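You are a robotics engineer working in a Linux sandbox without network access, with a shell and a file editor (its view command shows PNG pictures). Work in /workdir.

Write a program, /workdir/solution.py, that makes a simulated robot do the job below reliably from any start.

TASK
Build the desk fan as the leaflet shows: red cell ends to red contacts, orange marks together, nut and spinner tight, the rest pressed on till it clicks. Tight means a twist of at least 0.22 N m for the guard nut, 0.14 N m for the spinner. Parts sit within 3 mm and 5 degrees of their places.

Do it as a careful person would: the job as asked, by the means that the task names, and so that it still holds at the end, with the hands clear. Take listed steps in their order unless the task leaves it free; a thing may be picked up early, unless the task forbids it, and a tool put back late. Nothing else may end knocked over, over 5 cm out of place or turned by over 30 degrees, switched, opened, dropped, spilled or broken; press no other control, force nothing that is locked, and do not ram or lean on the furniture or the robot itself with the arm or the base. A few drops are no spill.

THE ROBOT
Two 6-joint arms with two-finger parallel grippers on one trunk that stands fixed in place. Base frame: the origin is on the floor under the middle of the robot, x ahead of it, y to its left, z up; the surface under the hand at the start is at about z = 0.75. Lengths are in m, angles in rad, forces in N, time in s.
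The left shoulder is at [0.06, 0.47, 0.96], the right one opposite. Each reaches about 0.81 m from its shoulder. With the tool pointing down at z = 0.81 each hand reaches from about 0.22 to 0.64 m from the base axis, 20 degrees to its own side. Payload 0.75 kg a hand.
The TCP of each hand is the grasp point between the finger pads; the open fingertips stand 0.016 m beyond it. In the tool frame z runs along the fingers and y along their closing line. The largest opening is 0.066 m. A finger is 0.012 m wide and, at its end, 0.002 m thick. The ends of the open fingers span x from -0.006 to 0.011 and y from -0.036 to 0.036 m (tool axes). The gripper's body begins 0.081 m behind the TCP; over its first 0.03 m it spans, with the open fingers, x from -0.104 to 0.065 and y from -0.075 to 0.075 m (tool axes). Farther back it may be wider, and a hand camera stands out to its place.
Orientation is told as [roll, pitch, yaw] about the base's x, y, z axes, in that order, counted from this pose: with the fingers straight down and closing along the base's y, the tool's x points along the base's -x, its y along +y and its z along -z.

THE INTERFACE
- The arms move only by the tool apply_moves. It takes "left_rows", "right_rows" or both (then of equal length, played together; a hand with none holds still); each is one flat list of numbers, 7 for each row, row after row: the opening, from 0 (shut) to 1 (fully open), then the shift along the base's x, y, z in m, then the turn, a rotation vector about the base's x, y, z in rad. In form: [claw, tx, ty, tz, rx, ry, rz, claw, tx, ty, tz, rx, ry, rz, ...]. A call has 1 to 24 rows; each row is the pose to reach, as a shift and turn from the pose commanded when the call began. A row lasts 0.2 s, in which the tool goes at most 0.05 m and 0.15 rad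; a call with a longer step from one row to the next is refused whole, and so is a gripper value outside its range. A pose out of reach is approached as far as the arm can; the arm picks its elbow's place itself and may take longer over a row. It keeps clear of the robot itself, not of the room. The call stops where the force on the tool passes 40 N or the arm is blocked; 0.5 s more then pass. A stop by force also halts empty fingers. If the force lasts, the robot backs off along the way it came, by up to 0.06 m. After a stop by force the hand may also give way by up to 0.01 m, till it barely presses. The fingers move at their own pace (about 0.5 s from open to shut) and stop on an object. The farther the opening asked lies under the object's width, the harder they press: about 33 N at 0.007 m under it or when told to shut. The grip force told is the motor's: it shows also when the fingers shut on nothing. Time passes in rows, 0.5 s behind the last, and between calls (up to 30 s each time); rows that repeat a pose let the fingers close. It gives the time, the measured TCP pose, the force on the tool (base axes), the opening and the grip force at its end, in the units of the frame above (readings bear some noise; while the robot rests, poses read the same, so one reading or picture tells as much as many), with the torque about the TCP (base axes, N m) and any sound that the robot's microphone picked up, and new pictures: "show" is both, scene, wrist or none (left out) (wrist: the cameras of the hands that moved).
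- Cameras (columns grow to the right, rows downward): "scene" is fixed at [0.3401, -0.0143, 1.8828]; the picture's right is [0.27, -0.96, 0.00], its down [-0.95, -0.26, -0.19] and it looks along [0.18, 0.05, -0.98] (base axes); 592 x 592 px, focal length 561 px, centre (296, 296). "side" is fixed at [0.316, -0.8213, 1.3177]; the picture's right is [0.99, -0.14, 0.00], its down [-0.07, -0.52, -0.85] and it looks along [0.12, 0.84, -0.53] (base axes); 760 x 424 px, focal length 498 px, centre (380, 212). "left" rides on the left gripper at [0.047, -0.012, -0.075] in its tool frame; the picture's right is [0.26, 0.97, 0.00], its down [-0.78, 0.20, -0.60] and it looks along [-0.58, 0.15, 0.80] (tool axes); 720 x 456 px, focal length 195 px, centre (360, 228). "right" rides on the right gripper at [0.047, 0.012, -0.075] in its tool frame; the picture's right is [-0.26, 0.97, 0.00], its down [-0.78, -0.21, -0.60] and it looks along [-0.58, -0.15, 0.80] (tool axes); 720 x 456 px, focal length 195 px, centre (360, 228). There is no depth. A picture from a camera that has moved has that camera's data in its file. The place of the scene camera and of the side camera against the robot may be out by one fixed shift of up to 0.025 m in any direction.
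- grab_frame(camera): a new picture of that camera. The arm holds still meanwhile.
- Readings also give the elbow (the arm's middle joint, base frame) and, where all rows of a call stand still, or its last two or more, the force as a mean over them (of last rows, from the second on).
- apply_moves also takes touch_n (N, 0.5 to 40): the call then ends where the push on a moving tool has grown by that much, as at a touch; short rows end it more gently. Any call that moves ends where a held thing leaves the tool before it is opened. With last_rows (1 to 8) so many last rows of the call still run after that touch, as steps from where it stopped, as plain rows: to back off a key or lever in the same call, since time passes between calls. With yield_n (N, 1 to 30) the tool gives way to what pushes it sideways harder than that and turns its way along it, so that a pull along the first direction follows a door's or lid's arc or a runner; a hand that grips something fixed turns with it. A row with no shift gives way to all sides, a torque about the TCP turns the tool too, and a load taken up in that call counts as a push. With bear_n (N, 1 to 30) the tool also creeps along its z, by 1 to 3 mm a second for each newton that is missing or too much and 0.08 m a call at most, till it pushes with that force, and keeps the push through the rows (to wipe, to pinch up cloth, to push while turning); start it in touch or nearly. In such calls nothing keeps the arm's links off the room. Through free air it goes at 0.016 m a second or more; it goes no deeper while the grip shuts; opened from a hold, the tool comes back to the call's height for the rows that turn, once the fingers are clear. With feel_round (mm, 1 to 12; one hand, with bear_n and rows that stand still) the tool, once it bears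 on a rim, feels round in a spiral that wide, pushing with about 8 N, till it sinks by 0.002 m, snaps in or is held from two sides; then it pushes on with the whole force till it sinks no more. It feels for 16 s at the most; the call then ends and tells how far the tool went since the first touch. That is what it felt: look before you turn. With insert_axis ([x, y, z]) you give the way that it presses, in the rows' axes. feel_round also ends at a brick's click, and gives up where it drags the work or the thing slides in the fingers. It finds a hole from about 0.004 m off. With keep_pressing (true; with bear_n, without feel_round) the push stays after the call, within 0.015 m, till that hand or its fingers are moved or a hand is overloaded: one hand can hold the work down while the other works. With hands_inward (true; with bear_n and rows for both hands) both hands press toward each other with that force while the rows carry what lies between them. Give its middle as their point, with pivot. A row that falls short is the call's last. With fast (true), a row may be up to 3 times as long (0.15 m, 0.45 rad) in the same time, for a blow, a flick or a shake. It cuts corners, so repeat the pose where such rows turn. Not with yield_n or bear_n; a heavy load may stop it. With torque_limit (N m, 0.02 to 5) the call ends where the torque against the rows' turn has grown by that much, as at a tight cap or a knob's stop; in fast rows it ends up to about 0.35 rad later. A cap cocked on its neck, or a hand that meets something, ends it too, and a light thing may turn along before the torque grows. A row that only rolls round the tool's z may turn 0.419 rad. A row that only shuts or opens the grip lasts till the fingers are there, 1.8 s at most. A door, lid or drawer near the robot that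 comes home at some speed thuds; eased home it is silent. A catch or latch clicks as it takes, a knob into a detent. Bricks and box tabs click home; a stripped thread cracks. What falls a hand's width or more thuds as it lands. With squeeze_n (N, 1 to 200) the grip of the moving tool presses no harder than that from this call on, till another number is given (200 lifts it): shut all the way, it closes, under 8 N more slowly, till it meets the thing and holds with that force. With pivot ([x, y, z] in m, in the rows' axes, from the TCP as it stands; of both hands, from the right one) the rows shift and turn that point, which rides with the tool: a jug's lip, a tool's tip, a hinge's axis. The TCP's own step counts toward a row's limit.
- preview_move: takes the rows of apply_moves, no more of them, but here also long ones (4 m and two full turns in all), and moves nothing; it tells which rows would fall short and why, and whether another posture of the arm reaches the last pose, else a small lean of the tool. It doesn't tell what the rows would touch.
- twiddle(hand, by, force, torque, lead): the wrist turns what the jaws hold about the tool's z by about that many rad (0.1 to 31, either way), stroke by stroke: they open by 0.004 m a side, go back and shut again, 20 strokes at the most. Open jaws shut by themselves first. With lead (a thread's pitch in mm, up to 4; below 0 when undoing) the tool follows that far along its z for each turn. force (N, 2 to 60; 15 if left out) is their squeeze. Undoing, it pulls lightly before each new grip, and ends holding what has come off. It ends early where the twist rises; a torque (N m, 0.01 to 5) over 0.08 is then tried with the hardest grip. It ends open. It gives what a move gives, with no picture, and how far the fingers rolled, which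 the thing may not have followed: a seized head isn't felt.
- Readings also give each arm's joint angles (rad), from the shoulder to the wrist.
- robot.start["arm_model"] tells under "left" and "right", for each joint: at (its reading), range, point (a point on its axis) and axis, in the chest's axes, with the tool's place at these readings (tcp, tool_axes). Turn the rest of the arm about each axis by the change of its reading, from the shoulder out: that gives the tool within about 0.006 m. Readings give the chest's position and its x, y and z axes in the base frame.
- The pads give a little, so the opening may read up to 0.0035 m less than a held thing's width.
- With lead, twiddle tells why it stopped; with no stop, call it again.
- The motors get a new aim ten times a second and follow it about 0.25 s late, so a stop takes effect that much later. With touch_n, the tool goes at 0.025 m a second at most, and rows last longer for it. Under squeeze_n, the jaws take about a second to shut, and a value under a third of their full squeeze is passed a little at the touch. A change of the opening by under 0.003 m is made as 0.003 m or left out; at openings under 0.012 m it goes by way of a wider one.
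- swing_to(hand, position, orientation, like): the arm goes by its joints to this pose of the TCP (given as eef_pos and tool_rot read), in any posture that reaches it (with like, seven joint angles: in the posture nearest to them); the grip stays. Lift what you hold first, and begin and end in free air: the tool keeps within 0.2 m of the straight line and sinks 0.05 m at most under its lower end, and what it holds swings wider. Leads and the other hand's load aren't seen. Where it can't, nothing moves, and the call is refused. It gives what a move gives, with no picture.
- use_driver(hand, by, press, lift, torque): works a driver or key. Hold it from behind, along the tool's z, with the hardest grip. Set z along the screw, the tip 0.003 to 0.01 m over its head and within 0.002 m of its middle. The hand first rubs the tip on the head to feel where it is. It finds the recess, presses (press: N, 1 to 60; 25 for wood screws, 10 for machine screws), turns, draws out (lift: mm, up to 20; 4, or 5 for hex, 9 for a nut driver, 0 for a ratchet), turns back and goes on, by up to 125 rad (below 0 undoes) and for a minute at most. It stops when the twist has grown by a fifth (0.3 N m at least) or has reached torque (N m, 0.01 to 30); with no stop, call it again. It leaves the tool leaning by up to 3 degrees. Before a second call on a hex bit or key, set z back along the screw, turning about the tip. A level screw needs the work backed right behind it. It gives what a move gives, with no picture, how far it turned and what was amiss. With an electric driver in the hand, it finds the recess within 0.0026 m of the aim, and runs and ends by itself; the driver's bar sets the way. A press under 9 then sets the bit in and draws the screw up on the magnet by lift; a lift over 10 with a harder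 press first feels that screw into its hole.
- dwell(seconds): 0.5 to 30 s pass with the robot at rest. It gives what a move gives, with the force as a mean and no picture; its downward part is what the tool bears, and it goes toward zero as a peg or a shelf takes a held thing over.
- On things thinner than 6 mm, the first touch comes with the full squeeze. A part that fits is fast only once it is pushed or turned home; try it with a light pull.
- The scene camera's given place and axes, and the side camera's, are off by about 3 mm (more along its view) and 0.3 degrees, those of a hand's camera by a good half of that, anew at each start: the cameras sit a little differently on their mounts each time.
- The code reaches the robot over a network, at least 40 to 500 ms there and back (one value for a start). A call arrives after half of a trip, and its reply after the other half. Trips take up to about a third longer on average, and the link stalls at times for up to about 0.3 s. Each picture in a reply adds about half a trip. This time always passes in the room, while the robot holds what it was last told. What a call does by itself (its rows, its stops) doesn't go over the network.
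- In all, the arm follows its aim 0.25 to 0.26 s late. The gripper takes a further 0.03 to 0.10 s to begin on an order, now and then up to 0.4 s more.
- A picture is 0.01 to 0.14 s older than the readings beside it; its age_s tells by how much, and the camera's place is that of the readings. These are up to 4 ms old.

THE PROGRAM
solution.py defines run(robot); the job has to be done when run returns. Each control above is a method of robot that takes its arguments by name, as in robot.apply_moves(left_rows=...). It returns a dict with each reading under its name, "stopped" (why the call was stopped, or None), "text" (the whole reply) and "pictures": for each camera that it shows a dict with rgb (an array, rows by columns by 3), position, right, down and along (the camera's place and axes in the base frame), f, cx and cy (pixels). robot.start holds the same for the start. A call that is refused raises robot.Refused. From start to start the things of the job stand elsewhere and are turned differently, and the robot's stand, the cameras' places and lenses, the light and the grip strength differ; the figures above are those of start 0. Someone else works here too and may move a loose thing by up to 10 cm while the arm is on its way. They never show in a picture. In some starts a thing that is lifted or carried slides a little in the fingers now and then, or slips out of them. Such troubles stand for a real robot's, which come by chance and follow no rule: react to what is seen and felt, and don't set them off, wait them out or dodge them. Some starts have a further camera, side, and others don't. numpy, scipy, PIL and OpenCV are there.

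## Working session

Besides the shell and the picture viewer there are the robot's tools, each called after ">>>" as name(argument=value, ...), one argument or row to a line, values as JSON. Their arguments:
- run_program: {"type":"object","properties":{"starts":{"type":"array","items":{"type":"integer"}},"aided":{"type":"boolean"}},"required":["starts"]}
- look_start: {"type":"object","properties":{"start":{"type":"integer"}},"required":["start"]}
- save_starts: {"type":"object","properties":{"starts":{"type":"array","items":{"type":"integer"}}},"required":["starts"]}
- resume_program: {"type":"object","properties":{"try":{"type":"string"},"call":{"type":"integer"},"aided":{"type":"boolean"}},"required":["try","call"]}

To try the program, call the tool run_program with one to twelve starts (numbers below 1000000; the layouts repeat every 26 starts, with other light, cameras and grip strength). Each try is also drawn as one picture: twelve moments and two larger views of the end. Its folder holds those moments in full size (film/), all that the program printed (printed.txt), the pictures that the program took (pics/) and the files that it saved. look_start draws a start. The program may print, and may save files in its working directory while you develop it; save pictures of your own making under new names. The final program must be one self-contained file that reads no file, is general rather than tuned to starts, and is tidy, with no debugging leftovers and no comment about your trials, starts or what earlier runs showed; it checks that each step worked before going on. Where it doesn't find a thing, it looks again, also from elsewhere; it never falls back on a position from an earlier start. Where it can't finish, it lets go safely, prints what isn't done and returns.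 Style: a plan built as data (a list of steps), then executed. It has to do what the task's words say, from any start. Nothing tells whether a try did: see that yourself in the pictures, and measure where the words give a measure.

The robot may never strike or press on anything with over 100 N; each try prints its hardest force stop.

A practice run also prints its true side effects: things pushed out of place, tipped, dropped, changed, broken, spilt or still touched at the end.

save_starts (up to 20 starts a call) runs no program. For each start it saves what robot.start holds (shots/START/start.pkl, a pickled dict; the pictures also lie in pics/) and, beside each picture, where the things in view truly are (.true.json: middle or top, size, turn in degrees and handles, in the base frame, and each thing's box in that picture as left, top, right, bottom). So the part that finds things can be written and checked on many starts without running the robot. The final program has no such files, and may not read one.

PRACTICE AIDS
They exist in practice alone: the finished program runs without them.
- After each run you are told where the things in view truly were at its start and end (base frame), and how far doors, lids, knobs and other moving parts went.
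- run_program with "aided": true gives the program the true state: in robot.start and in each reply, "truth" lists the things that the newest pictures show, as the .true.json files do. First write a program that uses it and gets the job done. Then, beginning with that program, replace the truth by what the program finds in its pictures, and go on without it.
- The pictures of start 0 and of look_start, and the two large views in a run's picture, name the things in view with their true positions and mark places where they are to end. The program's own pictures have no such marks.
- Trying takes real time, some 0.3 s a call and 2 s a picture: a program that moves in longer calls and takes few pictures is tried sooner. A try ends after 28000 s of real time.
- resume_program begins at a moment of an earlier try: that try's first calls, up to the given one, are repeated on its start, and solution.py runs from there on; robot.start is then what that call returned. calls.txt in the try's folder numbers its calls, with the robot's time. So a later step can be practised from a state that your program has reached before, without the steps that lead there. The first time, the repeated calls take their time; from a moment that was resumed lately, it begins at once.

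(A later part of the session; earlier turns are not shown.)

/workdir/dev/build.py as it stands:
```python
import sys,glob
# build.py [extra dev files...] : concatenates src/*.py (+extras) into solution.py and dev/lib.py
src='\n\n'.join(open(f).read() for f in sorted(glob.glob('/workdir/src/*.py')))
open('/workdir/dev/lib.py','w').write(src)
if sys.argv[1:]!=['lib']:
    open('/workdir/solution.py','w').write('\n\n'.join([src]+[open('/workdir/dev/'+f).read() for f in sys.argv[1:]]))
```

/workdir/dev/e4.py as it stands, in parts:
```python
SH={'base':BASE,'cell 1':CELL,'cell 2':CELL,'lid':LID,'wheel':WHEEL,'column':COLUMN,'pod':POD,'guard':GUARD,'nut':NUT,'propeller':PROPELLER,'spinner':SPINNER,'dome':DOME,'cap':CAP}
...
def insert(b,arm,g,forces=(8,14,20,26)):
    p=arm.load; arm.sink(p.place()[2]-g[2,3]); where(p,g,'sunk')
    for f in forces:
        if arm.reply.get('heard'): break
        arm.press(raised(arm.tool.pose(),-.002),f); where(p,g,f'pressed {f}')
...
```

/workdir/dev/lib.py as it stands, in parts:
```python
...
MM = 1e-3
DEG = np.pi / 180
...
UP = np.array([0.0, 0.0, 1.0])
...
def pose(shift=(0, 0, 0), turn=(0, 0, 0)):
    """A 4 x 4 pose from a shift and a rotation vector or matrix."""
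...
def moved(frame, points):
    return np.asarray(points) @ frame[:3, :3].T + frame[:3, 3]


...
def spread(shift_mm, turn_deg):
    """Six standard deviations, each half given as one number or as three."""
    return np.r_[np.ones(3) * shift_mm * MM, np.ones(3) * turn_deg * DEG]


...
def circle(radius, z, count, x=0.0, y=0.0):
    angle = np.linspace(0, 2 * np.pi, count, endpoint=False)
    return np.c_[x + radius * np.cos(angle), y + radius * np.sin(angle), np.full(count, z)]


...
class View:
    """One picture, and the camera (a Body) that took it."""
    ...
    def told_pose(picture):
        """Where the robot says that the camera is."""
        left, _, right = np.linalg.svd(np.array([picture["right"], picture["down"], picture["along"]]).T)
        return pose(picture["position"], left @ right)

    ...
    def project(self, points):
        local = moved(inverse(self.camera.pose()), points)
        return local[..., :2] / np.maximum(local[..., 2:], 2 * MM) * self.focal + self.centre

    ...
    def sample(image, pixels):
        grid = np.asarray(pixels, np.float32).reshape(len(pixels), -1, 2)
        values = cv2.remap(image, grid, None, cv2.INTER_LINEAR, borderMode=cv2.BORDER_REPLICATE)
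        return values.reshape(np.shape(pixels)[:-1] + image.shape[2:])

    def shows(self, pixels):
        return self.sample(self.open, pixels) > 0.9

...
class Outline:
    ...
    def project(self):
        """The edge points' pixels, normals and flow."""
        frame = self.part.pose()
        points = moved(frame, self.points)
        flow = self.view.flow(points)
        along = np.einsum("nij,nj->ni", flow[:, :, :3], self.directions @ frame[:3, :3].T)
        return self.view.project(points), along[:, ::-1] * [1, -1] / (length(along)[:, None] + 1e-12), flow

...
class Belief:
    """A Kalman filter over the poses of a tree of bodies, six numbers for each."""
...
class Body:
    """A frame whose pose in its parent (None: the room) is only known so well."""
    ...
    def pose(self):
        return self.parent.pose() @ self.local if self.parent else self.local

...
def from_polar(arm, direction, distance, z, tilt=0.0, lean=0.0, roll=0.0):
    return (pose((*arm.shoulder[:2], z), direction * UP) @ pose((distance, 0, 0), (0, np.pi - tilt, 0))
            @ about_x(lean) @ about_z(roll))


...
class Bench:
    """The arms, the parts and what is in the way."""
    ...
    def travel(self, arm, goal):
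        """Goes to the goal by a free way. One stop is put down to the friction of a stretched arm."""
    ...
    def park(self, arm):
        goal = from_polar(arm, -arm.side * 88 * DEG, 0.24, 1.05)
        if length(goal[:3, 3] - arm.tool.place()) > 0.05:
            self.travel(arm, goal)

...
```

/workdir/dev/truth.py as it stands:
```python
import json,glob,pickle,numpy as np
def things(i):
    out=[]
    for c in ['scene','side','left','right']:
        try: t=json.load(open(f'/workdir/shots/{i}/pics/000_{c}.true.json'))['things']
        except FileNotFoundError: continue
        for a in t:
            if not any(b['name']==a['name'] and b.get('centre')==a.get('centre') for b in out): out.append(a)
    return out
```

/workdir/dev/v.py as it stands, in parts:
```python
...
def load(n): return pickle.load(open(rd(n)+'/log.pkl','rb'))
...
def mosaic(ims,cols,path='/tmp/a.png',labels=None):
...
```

View /workdir/runs/036_start0/film.png

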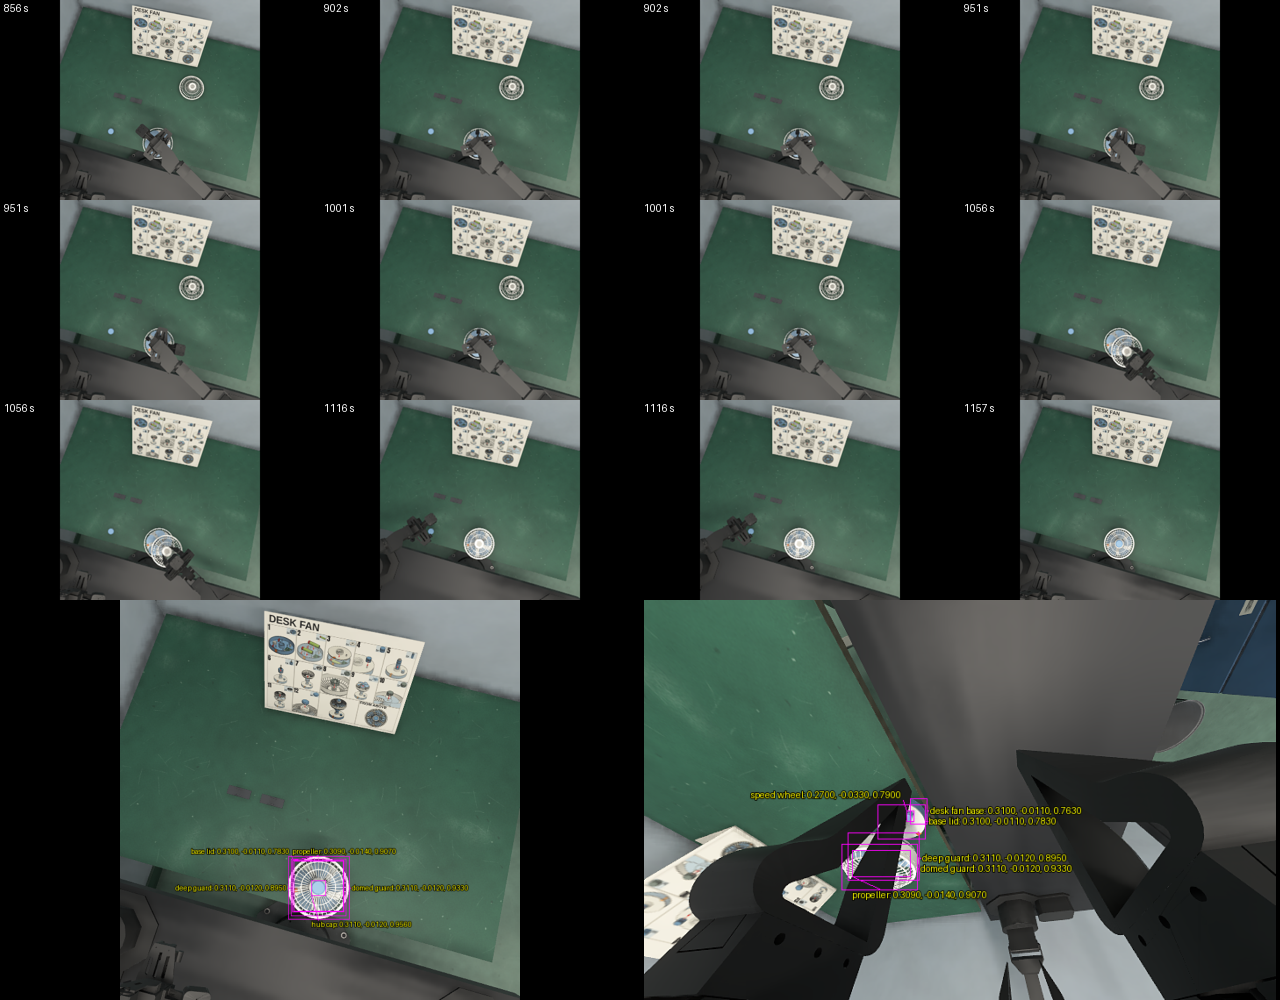

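```bash
cd /workdir && cat > /tmp/f.py <<'E'
import sys; sys.path.insert(0,'dev')
from truth import *
N={'desk fan base':'base','battery cell':'cell','base lid':'lid','speed wheel':'whl','column':'col','motor pod':'pod','deep guard':'grd','guard nut':'nut','propeller':'prop','spinner':'spin','domed guard':'dome','hub cap':'cap','cell rest':'rest'}
for i in range(26):
    T=things(i); s=f'{i:2d} '
    for k,n in N.items():
        for a in T:
            if a['name']==k:
                c=np.array(a['centre'][:2]); l,r=[np.linalg.norm(c-[.06,y]) for y in(.47,-.47)]
                d=np.linalg.norm(c-[.31,0])
                if n!='rest' or d<.15: s+=f"{n}{'L' if l<r else 'R'}{min(l,r)*100:.0f}"+(f'[{d*100:.0f}]' if d<.15 else '')+' '
    print(s)
E
python /tmp/f.py
```

```text
 0 baseL66 cellL53 cellL40 lidL66 whlL40 colR61[15] podR56 grdL63 nutR37 propR53 spinR43 domeR71 capL31 
 1 baseR65 cellL27 cellL52 lidL66 whlL40[14] colR52 podR33 grdL62 nutR44 propR45 spinR55[4] domeR60 capL54 
 2 baseR60 cellR48 cellL43 lidL62 whlL35 colR47 podR39 grdL64 nutR31 propR43 spinR56[6] domeR60 capL47 
 3 baseR54[14] cellL41 cellL58 lidL55 whlL46[8] colR50 podR70 grdL68 nutR44 propR65 spinR42 domeR60 capL36 
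 4 baseR65 cellL53[11] cellL32 lidL53 whlL39 colL75 podR48 grdL62 nutR39 propR49 spinR43 domeR62 capL46 
 5 baseR58 cellR51[5] cellL22 lidL61 whlL51[5] colR41 podR72 grdL62 nutR41 propR59 spinR29 domeR56 capL32 restL52[14] 
 6 baseL65 cellL50 cellL44[10] lidL54 whlL42 colR35 podR48 grdL61 nutR49[7] propR52 spinR41 domeR61 capL32 
 7 baseR65 cellL43[14] cellL28 lidL67 whlL46 colR47 podR47[10] grdL59 nutR44 propR50 spinR55 domeR65 capL28 
 8 baseR39 cellL37 cellR57[14] lidL62 whlL36 colR72 podR60 grdL61 nutR40 propR52 spinR28 domeR53 capR50[4] restL52[14] 
 9 baseR65 cellL52[2] cellL37 lidL54 whlL58 colL39 podR42[11] grdL66 nutR39 propR51 spinR55 domeR62 capL50 
10 baseR67 cellL45[14] cellR51 lidL65 whlL36 colR47 podR36 grdL60 nutR41 propR54 spinR44 domeR61 capL48 
11 baseR65 cellL39 cellL51[11] lidL62 whlL33 colL72 podR48[12] grdL60 nutR35 propR54 spinR44 domeR59 capL49 
12 baseL64 cellR44 cellL41 lidL66 whlL32 colR51[4] podL48[14] grdL64 nutR49 propR62 spinR43 domeR63 capL31 
13 baseR59 cellL41[13] cellL48[5] lidL53 whlL31 colR41 podR51[4] grdL56 nutR32 propR67 spinR49 domeR53 capL37 restL52[14] 
14 baseR57[14] cellL44[11] cellL41 lidL58 whlL35 colL71 podR46[7] grdL60 nutR63 propR47 spinR43 domeR54 capL43 restL52[14] 
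15 baseR66 cellL32 cellL51 lidL59 whlL55[14] colR33 podR58[13] grdL67 nutR46 propR64 spinR41 domeR61 capL39 
16 baseR63 cellL52 cellR55[6] lidL66 whlL44[10] colR44 podR49[12] grdL62 nutR44 propR58 spinR30 domeR57 capL44 
17 baseL63 cellL34 cellL47 lidL53 whlR54[7] colR51 podR41 grdL60 nutR37 propR70 spinR54 domeR62 capL28 
18 baseR63 cellL52 cellL54[12] lidL66 whlL48 colR50 podR46 grdL67 nutR31 propR63 spinR52 domeR64 capL50 
19 baseL51[6] cellL70 cellL36 lidL47 whlL25 colR47 podR63 grdL60 nutR51 propR72 spinR45[10] domeR68 capL55 
20 baseR61 cellR40 cellL31 lidL50 whlL39 colR42 podR64 grdL66 nutR26 propR55 spinR38 domeR60 capL41 
21 baseL66 cellL41[14] cellR55[7] lidL67 whlL37 colR44 podR25 grdL59 nutR48 propR57 spinR38 domeR64 capL46 
22 baseR67 cellL57[11] cellL38 lidL61 whlL50[14] colR76 podR46 grdL66 nutR49 propR69 spinR37 domeR55 capL43 
23 baseR59 cellL46 cellL40 lidL70 whlL42 colR53[2] podR32 grdL63 nutR44[15] propR57 spinR45 domeR55 capL31 
24 baseR58 cellL46[7] cellR43[13] lidL51 whlL26 colR37 podR39 grdL60 nutR44 propR58 spinR41 domeR59 capL48 restL52[14] 
25 baseL62 cellL36 cellL37 lidL54 whlL45 colL53[7] podL44 grdL58 nutR44 propR62 spinR39 domeR65 capL36 
```

```bash
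cd /workdir && python dev/build.py lib && cat > /tmp/f.py <<'E'
import sys; sys.path.insert(0,'dev')
from truth import *; from lib import *; from v import mosaic
ims=[]
def crop(v,a,R,z,s):
    g=np.arange(-R,R,s)*MM; P=np.stack(np.meshgrid(g,-g),-1); P=np.insert(P,2,0,-1)
    return v.sample(v.image,v.project(moved(pose((*a['centre'][:2],z),a['yaw']*DEG*UP),P)))
for i in range(26):
    st=pickle.load(open(f'shots/{i}/start.pkl','rb')); p=st['pictures']['scene']; v=View(p,Body(Belief(),None,View.told_pose(p),spread(1,1)))
    a=[a for a in things(i) if a['name']=='desk fan base'][0]; ims.append(crop(v,a,95,.765,1.2))
mosaic(ims,9,labels=list(range(26)))
E
python /tmp/f.py
```

```text
(no output)
```

View /tmp/a.png

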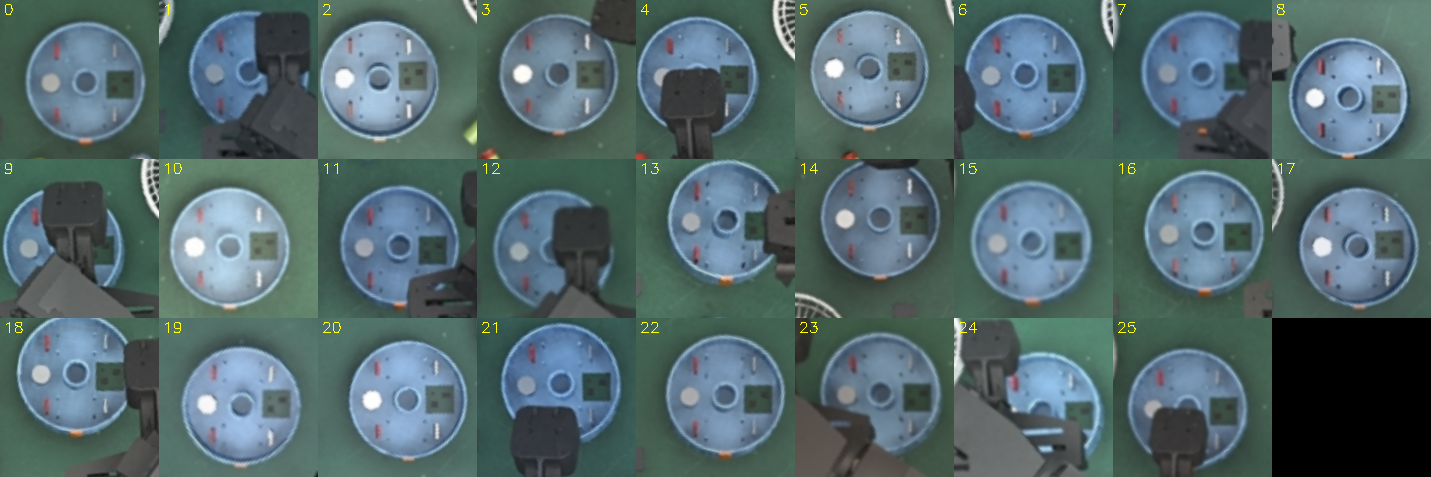

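```bash
cd /workdir && cat > dev/e5.py <<'E'
def main(robot):
    b=Bench(robot,SH); out=[]
    def pic(c): out.append((c,robot.grab_frame(camera=c)))
    for arm in b.arms: b.park(arm)
    pic('scene')
    for arm in b.arms:
        s=arm.side; pic(arm.hand)
        for az,rho,z,tilt,lean,roll in [(-40,.42,1.0,0,0,0),(-45,.52,.90,0,0,-80),(-25,.45,.90,-15,0,0),(-15,.45,.90,0,0,80),(-15,.55,.90,25,0,0)]:
            b.travel(arm,from_polar(arm,s*az*DEG,rho,z,tilt*DEG,lean,s*roll*DEG)); pic(arm.hand)
        b.park(arm)
    pickle.dump((robot.start,out),open('survey.pkl','wb'))
E
python dev/build.py z0.py e4.py e5.py
```

```text
(no output)
```

>>> run_program(
  starts=[1,13,21,22,29,43],
  aided=true,
)

```text
start 1: the program ran to its end; ended at 86 s after 33 calls; force stops 0; side effects: none; picture: runs/037_start1/film.png
truly, at the start (base frame, m): desk fan base middle [0.514, 0.0, 0.763], turned -90.0 degrees; deep guard middle [0.595, 0.165, 0.772], turned -90.0 degrees; propeller middle [0.504, -0.384, 0.761], turned -137.0 degrees; battery cell middle [0.331, 0.453, 0.759], turned -22.0 degrees; battery cell middle [0.567, 0.37, 0.759], turned -172.0 degrees; base lid middle [0.711, 0.365, 0.763], turned 158.0 degrees; speed wheel middle [0.271, 0.135, 0.759], turned -81.0 degrees; column middle [0.455, -0.134, 0.793], turned -145.0 degrees; motor pod middle [0.307, -0.257, 0.8], turned -8.0 degrees; guard nut middle [0.432, -0.237, 0.758], turned -151.0 degrees; spinner middle [0.348, -0.006, 0.758], turned -160.0 degrees; domed guard middle [0.583, -0.184, 0.771], turned -104.0 degrees; hub cap middle [0.57, 0.289, 0.759], turned -153.0 degrees; cell rest middle [0.463, 0.14, 0.754], turned -90.0 degrees; cell rest middle [0.463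, 0.245, 0.754], turned -90.0 degrees
truly, at the end (base frame, m): desk fan base middle [0.514, 0.0, 0.763], turned -90.0 degrees; deep guard middle [0.595, 0.165, 0.772], turned -90.0 degrees; propeller middle [0.504, -0.384, 0.761], turned -137.0 degrees; battery cell middle [0.331, 0.453, 0.759], turned -22.0 degrees; battery cell middle [0.567, 0.37, 0.759], turned -172.0 degrees; base lid middle [0.711, 0.365, 0.763], turned 158.0 degrees; speed wheel middle [0.271, 0.135, 0.759], turned -81.0 degrees; column middle [0.455, -0.134, 0.793], turned -145.0 degrees; motor pod middle [0.307, -0.257, 0.8], turned -8.0 degrees; guard nut middle [0.432, -0.237, 0.758], turned -151.0 degrees; spinner middle [0.348, -0.006, 0.758], turned -160.0 degrees; domed guard middle [0.583, -0.184, 0.771], turned -104.0 degrees; hub cap middle [0.57, 0.289, 0.759], turned -153.0 degrees

start 13: the program ran to its end; ended at 80 s after 31 calls; force stops 0; side effects: none; picture: runs/037_start13/film.png
truly, at the start (base frame, m): desk fan base middle [0.48, -0.049, 0.763], turned -91.0 degrees; deep guard middle [0.535, 0.17, 0.772], turned -89.0 degrees; propeller middle [0.712, -0.326, 0.761], turned -98.0 degrees; battery cell middle [0.287, 0.131, 0.759], turned 15.0 degrees; battery cell middle [0.288, 0.048, 0.759], turned -28.0 degrees; base lid middle [0.588, 0.397, 0.763], turned 131.0 degrees; speed wheel middle [0.352, 0.36, 0.759], turned 37.0 degrees; column middle [0.382, -0.21, 0.793], turned -60.0 degrees; motor pod middle [0.332, -0.035, 0.8], turned -18.0 degrees; guard nut middle [0.365, -0.363, 0.758], turned -45.0 degrees; spinner middle [0.547, -0.422, 0.758], turned -178.0 degrees; domed guard middle [0.524, -0.219, 0.771], turned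 -94.0 degrees; hub cap middle [0.333, 0.222, 0.759], turned -5.0 degrees; cell rest middle [0.413, 0.09, 0.754], turned -90.0 degrees; cell rest middle [0.413, 0.195, 0.754], turned -90.0 degrees
truly, at the end (base frame, m): desk fan base middle [0.48, -0.049, 0.763], turned -91.0 degrees; deep guard middle [0.535, 0.17, 0.772], turned -89.0 degrees; propeller middle [0.712, -0.326, 0.761], turned -98.0 degrees; battery cell middle [0.287, 0.131, 0.759], turned 15.0 degrees; battery cell middle [0.288, 0.048, 0.759], turned -28.0 degrees; base lid middle [0.588, 0.397, 0.763], turned 131.0 degrees; speed wheel middle [0.352, 0.36, 0.759], turned 37.0 degrees; column middle [0.382, -0.21, 0.793], turned -60.0 degrees; motor pod middle [0.332, -0.035, 0.8], turned -18.0 degrees; guard nut middle [0.365, -0.363, 0.758], turned -45.0 degrees; spinner middle [0.547, -0.422, 0.758], turned -178.0 degrees; domed guard middle [0.524, -0.219, 0.771], turned -94.0 degrees; hub cap middle [0.333, 0.222, 0.759], turned -5.0 degrees

start 21: the program ran to its end; ended at 92 s after 32 calls; force stops 0; side effects: none; picture: runs/037_start21/film.png
truly, at the start (base frame, m): desk fan base middle [0.528, 0.001, 0.763], turned -88.0 degrees; deep guard middle [0.582, 0.189, 0.772], turned -100.0 degrees; propeller middle [0.63, -0.396, 0.761], turned 103.0 degrees; battery cell middle [0.31, 0.141, 0.759], turned 105.0 degrees; battery cell middle [0.374, -0.024, 0.759], turned 124.0 degrees; base lid middle [0.729, 0.4, 0.763], turned -10.0 degrees; speed wheel middle [0.35, 0.236, 0.759], turned 23.0 degrees; column middle [0.39, -0.176, 0.793], turned 69.0 degrees; motor pod middle [0.288, -0.373, 0.8], turned -65.0 degrees; guard nut middle [0.499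, -0.27, 0.758], turned -172.0 degrees; spinner middle [0.434, -0.387, 0.758], turned 180.0 degrees; domed guard middle [0.622, -0.17, 0.771], turned -87.0 degrees; hub cap middle [0.503, 0.354, 0.759], turned -59.0 degrees; cell rest middle [0.463, 0.245, 0.754], turned -90.0 degrees; cell rest middle [0.463, 0.14, 0.754], turned -90.0 degrees
truly, at the end (base frame, m): desk fan base middle [0.528, 0.001, 0.763], turned -88.0 degrees; deep guard middle [0.582, 0.189, 0.772], turned -100.0 degrees; propeller middle [0.63, -0.396, 0.761], turned 103.0 degrees; battery cell middle [0.31, 0.141, 0.759], turned 105.0 degrees; battery cell middle [0.374, -0.024, 0.759], turned 124.0 degrees; base lid middle [0.729, 0.4, 0.763], turned -10.0 degrees; speed wheel middle [0.35, 0.236, 0.759], turned 23.0 degrees; column middle [0.39, -0.176, 0.793], turned 69.0 degrees; motor pod middle [0.288, -0.373, 0.8], turned -65.0 degrees; guard nut middle [0.499, -0.27, 0.758], turned -172.0 degrees; spinner middle [0.434, -0.387, 0.758], turned 180.0 degrees; domed guard middle [0.622, -0.17, 0.771], turned -87.0 degrees; hub cap middle [0.503, 0.354, 0.759], turned -59.0 degrees

start 22: the program ran to its end; ended at 80 s after 31 calls; force stops 0; side effects: none; picture: runs/037_start22/film.png
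truly, at the start (base frame, m): desk fan base middle [0.58, -0.045, 0.763], turned -92.0 degrees; deep guard middle [0.664, 0.192, 0.772], turned 85.0 degrees; propeller middle [0.741, -0.377, 0.761], turned 2.0 degrees; battery cell middle [0.415, 0.018, 0.759], turned -140.0 degrees; battery cell middle [0.294, 0.173, 0.759], turned -162.0 degrees; base lid middle [0.666, 0.396, 0.763], turned -88.0 degrees; speed wheel middle [0.406, 0.107, 0.759], turned 83.0 degrees; column middle [0.735, -0.12, 0.793], turned 50.0 degrees; motor pod middle [0.425, -0.196, 0.8], turned -151.0 degrees; guard nut middle [0.544, -0.427, 0.758], turned -46.0 degrees; spinner middle [0.428, -0.478, 0.758], turned -63.0 degrees; domed guard middle [0.556, -0.23, 0.771], turned 180.0 degrees; hub cap middle [0.493, 0.436, 0.759], turned 135.0 degrees; cell rest middle [0.513, 0.195, 0.754], turned -90.0 degrees; cell rest middle [0.513, 0.09, 0.754], turned -90.0 degrees
truly, at the end (base frame, m): desk fan base middle [0.58, -0.045, 0.763], turned -92.0 degrees; deep guard middle [0.664, 0.192, 0.772], turned 85.0 degrees; propeller middle [0.741, -0.377, 0.761], turned 2.0 degrees; battery cell middle [0.415, 0.018, 0.759], turned -140.0 degrees; battery cell middle [0.294, 0.173, 0.759], turned -162.0 degrees; base lid middle [0.666, 0.396, 0.763], turned -88.0 degrees; speed wheel middle [0.406, 0.107, 0.759], turned 83.0 degrees; column middle [0.735, -0.12, 0.793], turned 50.0 degrees; motor pod middle [0.425, -0.196, 0.8], turned -151.0 degrees; guard nut middle [0.544, -0.427, 0.758], turned -46.0 degrees; spinner middle [0.428, -0.478, 0.758], turned -63.0 degrees; domed guard middle [0.556, -0.23, 0.771], turned 180.0 degrees; hub cap middle [0.493, 0.436, 0.759], turned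 135.0 degrees

start 29: the program ran to its end; ended at 79 s after 31 calls; force stops 0; side effects: none; picture: runs/037_start29/film.png
truly, at the start (base frame, m): desk fan base middle [0.43, -0.07, 0.763], turned -167.0 degrees; deep guard middle [0.652, 0.134, 0.772], turned 76.0 degrees; propeller middle [0.714, -0.439, 0.761], turned 16.0 degrees; battery cell middle [0.444, 0.339, 0.759], turned -28.0 degrees; battery cell middle [0.47, 0.062, 0.759], turned 136.0 degrees; base lid middle [0.608, 0.391, 0.763], turned -51.0 degrees; speed wheel middle [0.312, 0.083, 0.759], turned -171.0 degrees; column middle [0.476, -0.189, 0.793], turned -166.0 degrees; motor pod middle [0.597, -0.027, 0.8], turned -157.0 degrees; guard nut middle [0.494, -0.397, 0.758], turned -42.0 degrees; spinner middle [0.38, -0.194, 0.758], turned -146.0 degrees; domed guard middle [0.623, -0.252, 0.771], turned 105.0 degrees; hub cap middle [0.417, 0.401, 0.759], turned 63.0 degrees; cell rest middle [0.513, 0.195, 0.754], turned -90.0 degrees; cell rest middle [0.513, 0.09, 0.754], turned -90.0 degrees
truly, at the end (base frame, m): desk fan base middle [0.43, -0.07, 0.763], turned -167.0 degrees; deep guard middle [0.652, 0.134, 0.772], turned 76.0 degrees; propeller middle [0.714, -0.439, 0.761], turned 16.0 degrees; battery cell middle [0.444, 0.339, 0.759], turned -28.0 degrees; battery cell middle [0.47, 0.062, 0.759], turned 136.0 degrees; base lid middle [0.608, 0.391, 0.763], turned -51.0 degrees; speed wheel middle [0.312, 0.083, 0.759], turned -171.0 degrees; column middle [0.476, -0.189, 0.793], turned -166.0 degrees; motor pod middle [0.597, -0.027, 0.8], turned -157.0 degrees; guard nut middle [0.494, -0.397, 0.758], turned -42.0 degrees; spinner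 middle [0.38, -0.194, 0.758], turned -146.0 degrees; domed guard middle [0.623, -0.252, 0.771], turned 105.0 degrees; hub cap middle [0.417, 0.401, 0.759], turned 63.0 degrees

start 43: the program ran to its end; ended at 79 s after 31 calls; force stops 0; side effects: none; picture: runs/037_start43/film.png
truly, at the start (base frame, m): desk fan base middle [0.527, 0.052, 0.763], turned -92.0 degrees; deep guard middle [0.6, 0.217, 0.772], turned -89.0 degrees; propeller middle [0.745, -0.349, 0.761], turned -139.0 degrees; battery cell middle [0.321, 0.246, 0.759], turned 179.0 degrees; battery cell middle [0.405, 0.154, 0.759], turned 87.0 degrees; base lid middle [0.587, 0.427, 0.763], turned 65.0 degrees; speed wheel middle [0.377, -0.033, 0.759], turned -78.0 degrees; column middle [0.451, -0.142, 0.793], turned -83.0 degrees; motor pod middle [0.391, -0.231, 0.8], turned -52.0 degrees; guard nut middle [0.423, -0.409, 0.758], turned 41.0 degrees; spinner middle [0.591, -0.397, 0.758], turned 42.0 degrees; domed guard middle [0.589, -0.142, 0.771], turned -101.0 degrees; hub cap middle [0.332, 0.416, 0.759], turned 11.0 degrees; cell rest middle [0.463, 0.19, 0.754], turned -90.0 degrees; cell rest middle [0.463, 0.295, 0.754], turned -90.0 degrees
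truly, at the end (base frame, m): desk fan base middle [0.527, 0.052, 0.763], turned -92.0 degrees; deep guard middle [0.6, 0.217, 0.772], turned -89.0 degrees; propeller middle [0.745, -0.349, 0.761], turned -139.0 degrees; battery cell middle [0.321, 0.246, 0.759], turned 179.0 degrees; battery cell middle [0.405, 0.154, 0.759], turned 87.0 degrees; base lid middle [0.587, 0.427, 0.763], turned 65.0 degrees; speed wheel middle [0.377, -0.033, 0.759], turned -78.0 degrees; column middle [0.451, -0.142, 0.793], turned -83.0 degrees; motor pod middle [0.391, -0.231, 0.8], turned -52.0 degrees; guard nut middle [0.423, -0.409, 0.758], turned 41.0 degrees; spinner middle [0.591, -0.397, 0.758], turned 42.0 degrees; domed guard middle [0.589, -0.142, 0.771], turned -101.0 degrees; hub cap middle [0.332, 0.416, 0.759], turned 11.0 degrees
```

```bash
cd /workdir; ls -ld --time-style=full-iso runs/037*/survey.pkl; for d in runs/037*; do grep -o '\[[0-9.]*s\]' $d/log.txt | tr -d '[]s' | awk '{s+=$1} END {print s, NR}'; done
```

```text
-rw-r--r-- 1 agent agent 16898549 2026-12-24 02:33:44.752008509 +0000 runs/037_start1/survey.pkl
-rw-r--r-- 1 agent agent 16898846 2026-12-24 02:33:41.676008379 +0000 runs/037_start13/survey.pkl
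-rw-r--r-- 1 agent agent 16898407 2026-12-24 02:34:22.364010095 +0000 runs/037_start21/survey.pkl
-rw-r--r-- 1 agent agent 16898093 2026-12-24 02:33:45.224008529 +0000 runs/037_start22/survey.pkl
-rw-r--r-- 1 agent agent 16898252 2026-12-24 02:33:43.000008435 +0000 runs/037_start29/survey.pkl
-rw-r--r-- 1 agent agent 16898270 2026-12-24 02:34:03.964009319 +0000 runs/037_start43/survey.pkl
95.5 33
92.5 31
103.6 32
96.3 31
93.9 31
84.3 31
```

```bash
cd /workdir && cat > /tmp/f.py <<'E'
import sys; sys.path.insert(0,'dev')
from truth import *; from lib import *; from v import mosaic
ims=[]
for f in sorted(glob.glob('runs/037*/survey.pkl')):
    st,out=pickle.load(open(f,'rb')); ims.append(out[0][1]['pictures']['scene']['rgb'])
mosaic(ims,3)
np.set_printoptions(precision=2,suppress=True,linewidth=200)
R=[]
for i in range(40):
  st=pickle.load(open(f'shots/{i}/start.pkl','rb'))
  for c in('scene','left','right'):
    p=st['pictures'][c]; v=View(p,Body(Belief(),None,View.told_pose(p),spread(1,1)))
    P=np.stack(np.meshgrid(np.arange(.26,.68,.01),np.arange(-.5,.5,.01),[.75]),-1).reshape(-1,3); u=v.project(P); u=u[v.shows(u)]
    c_=v.sample(v.image,u)+4; f=lambda c:np.c_[np.log(c[:,0]/c[:,1]),np.log(c[:,2]/c[:,1]),c[:,1]]
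    F=f(c_); t=np.median(F[(F[:,0]<-.15)&(F[:,1]<.03)],0)
    a=[a for a in things(i) if a['name']=='base lid'][0]; u=v.project(circle(.035,.76,30,*a['centre'][:2])); w=np.median(f(v.sample(v.image,u)+4),0)
    if w[2]>170: R.append([c=='scene',*t,*w])
R=np.array(R)
for k in(1,0):
    S=R[R[:,0]==k][:,1:]; print(len(S)); print(np.percentile(S,[0,10,50,90,100],axis=0)); print(np.corrcoef(S.T)[[0,1,2],[3,4,5]])
E
python /tmp/f.py
```

```text
38
[[ -0.46  -0.22  91.28  -0.06  -0.07 183.3 ]
 [ -0.43  -0.19  97.43  -0.03  -0.06 214.95]
 [ -0.35  -0.16 104.97  -0.    -0.01 229.34]
 [ -0.29  -0.09 126.04   0.02   0.02 258.  ]
 [ -0.23  -0.07 135.74   0.06   0.05 258.75]]
[0.68 0.88 0.77]
40
[[ -0.47  -0.23  84.65  -0.05  -0.05 185.24]
 [ -0.43  -0.21  97.36  -0.03  -0.03 212.03]
 [ -0.4   -0.16 116.06  -0.    -0.   243.83]
 [ -0.34  -0.1  139.19   0.01   0.   258.31]
 [ -0.32  -0.1  150.23   0.04   0.02 258.55]]
[0.59 0.54 0.68]
```

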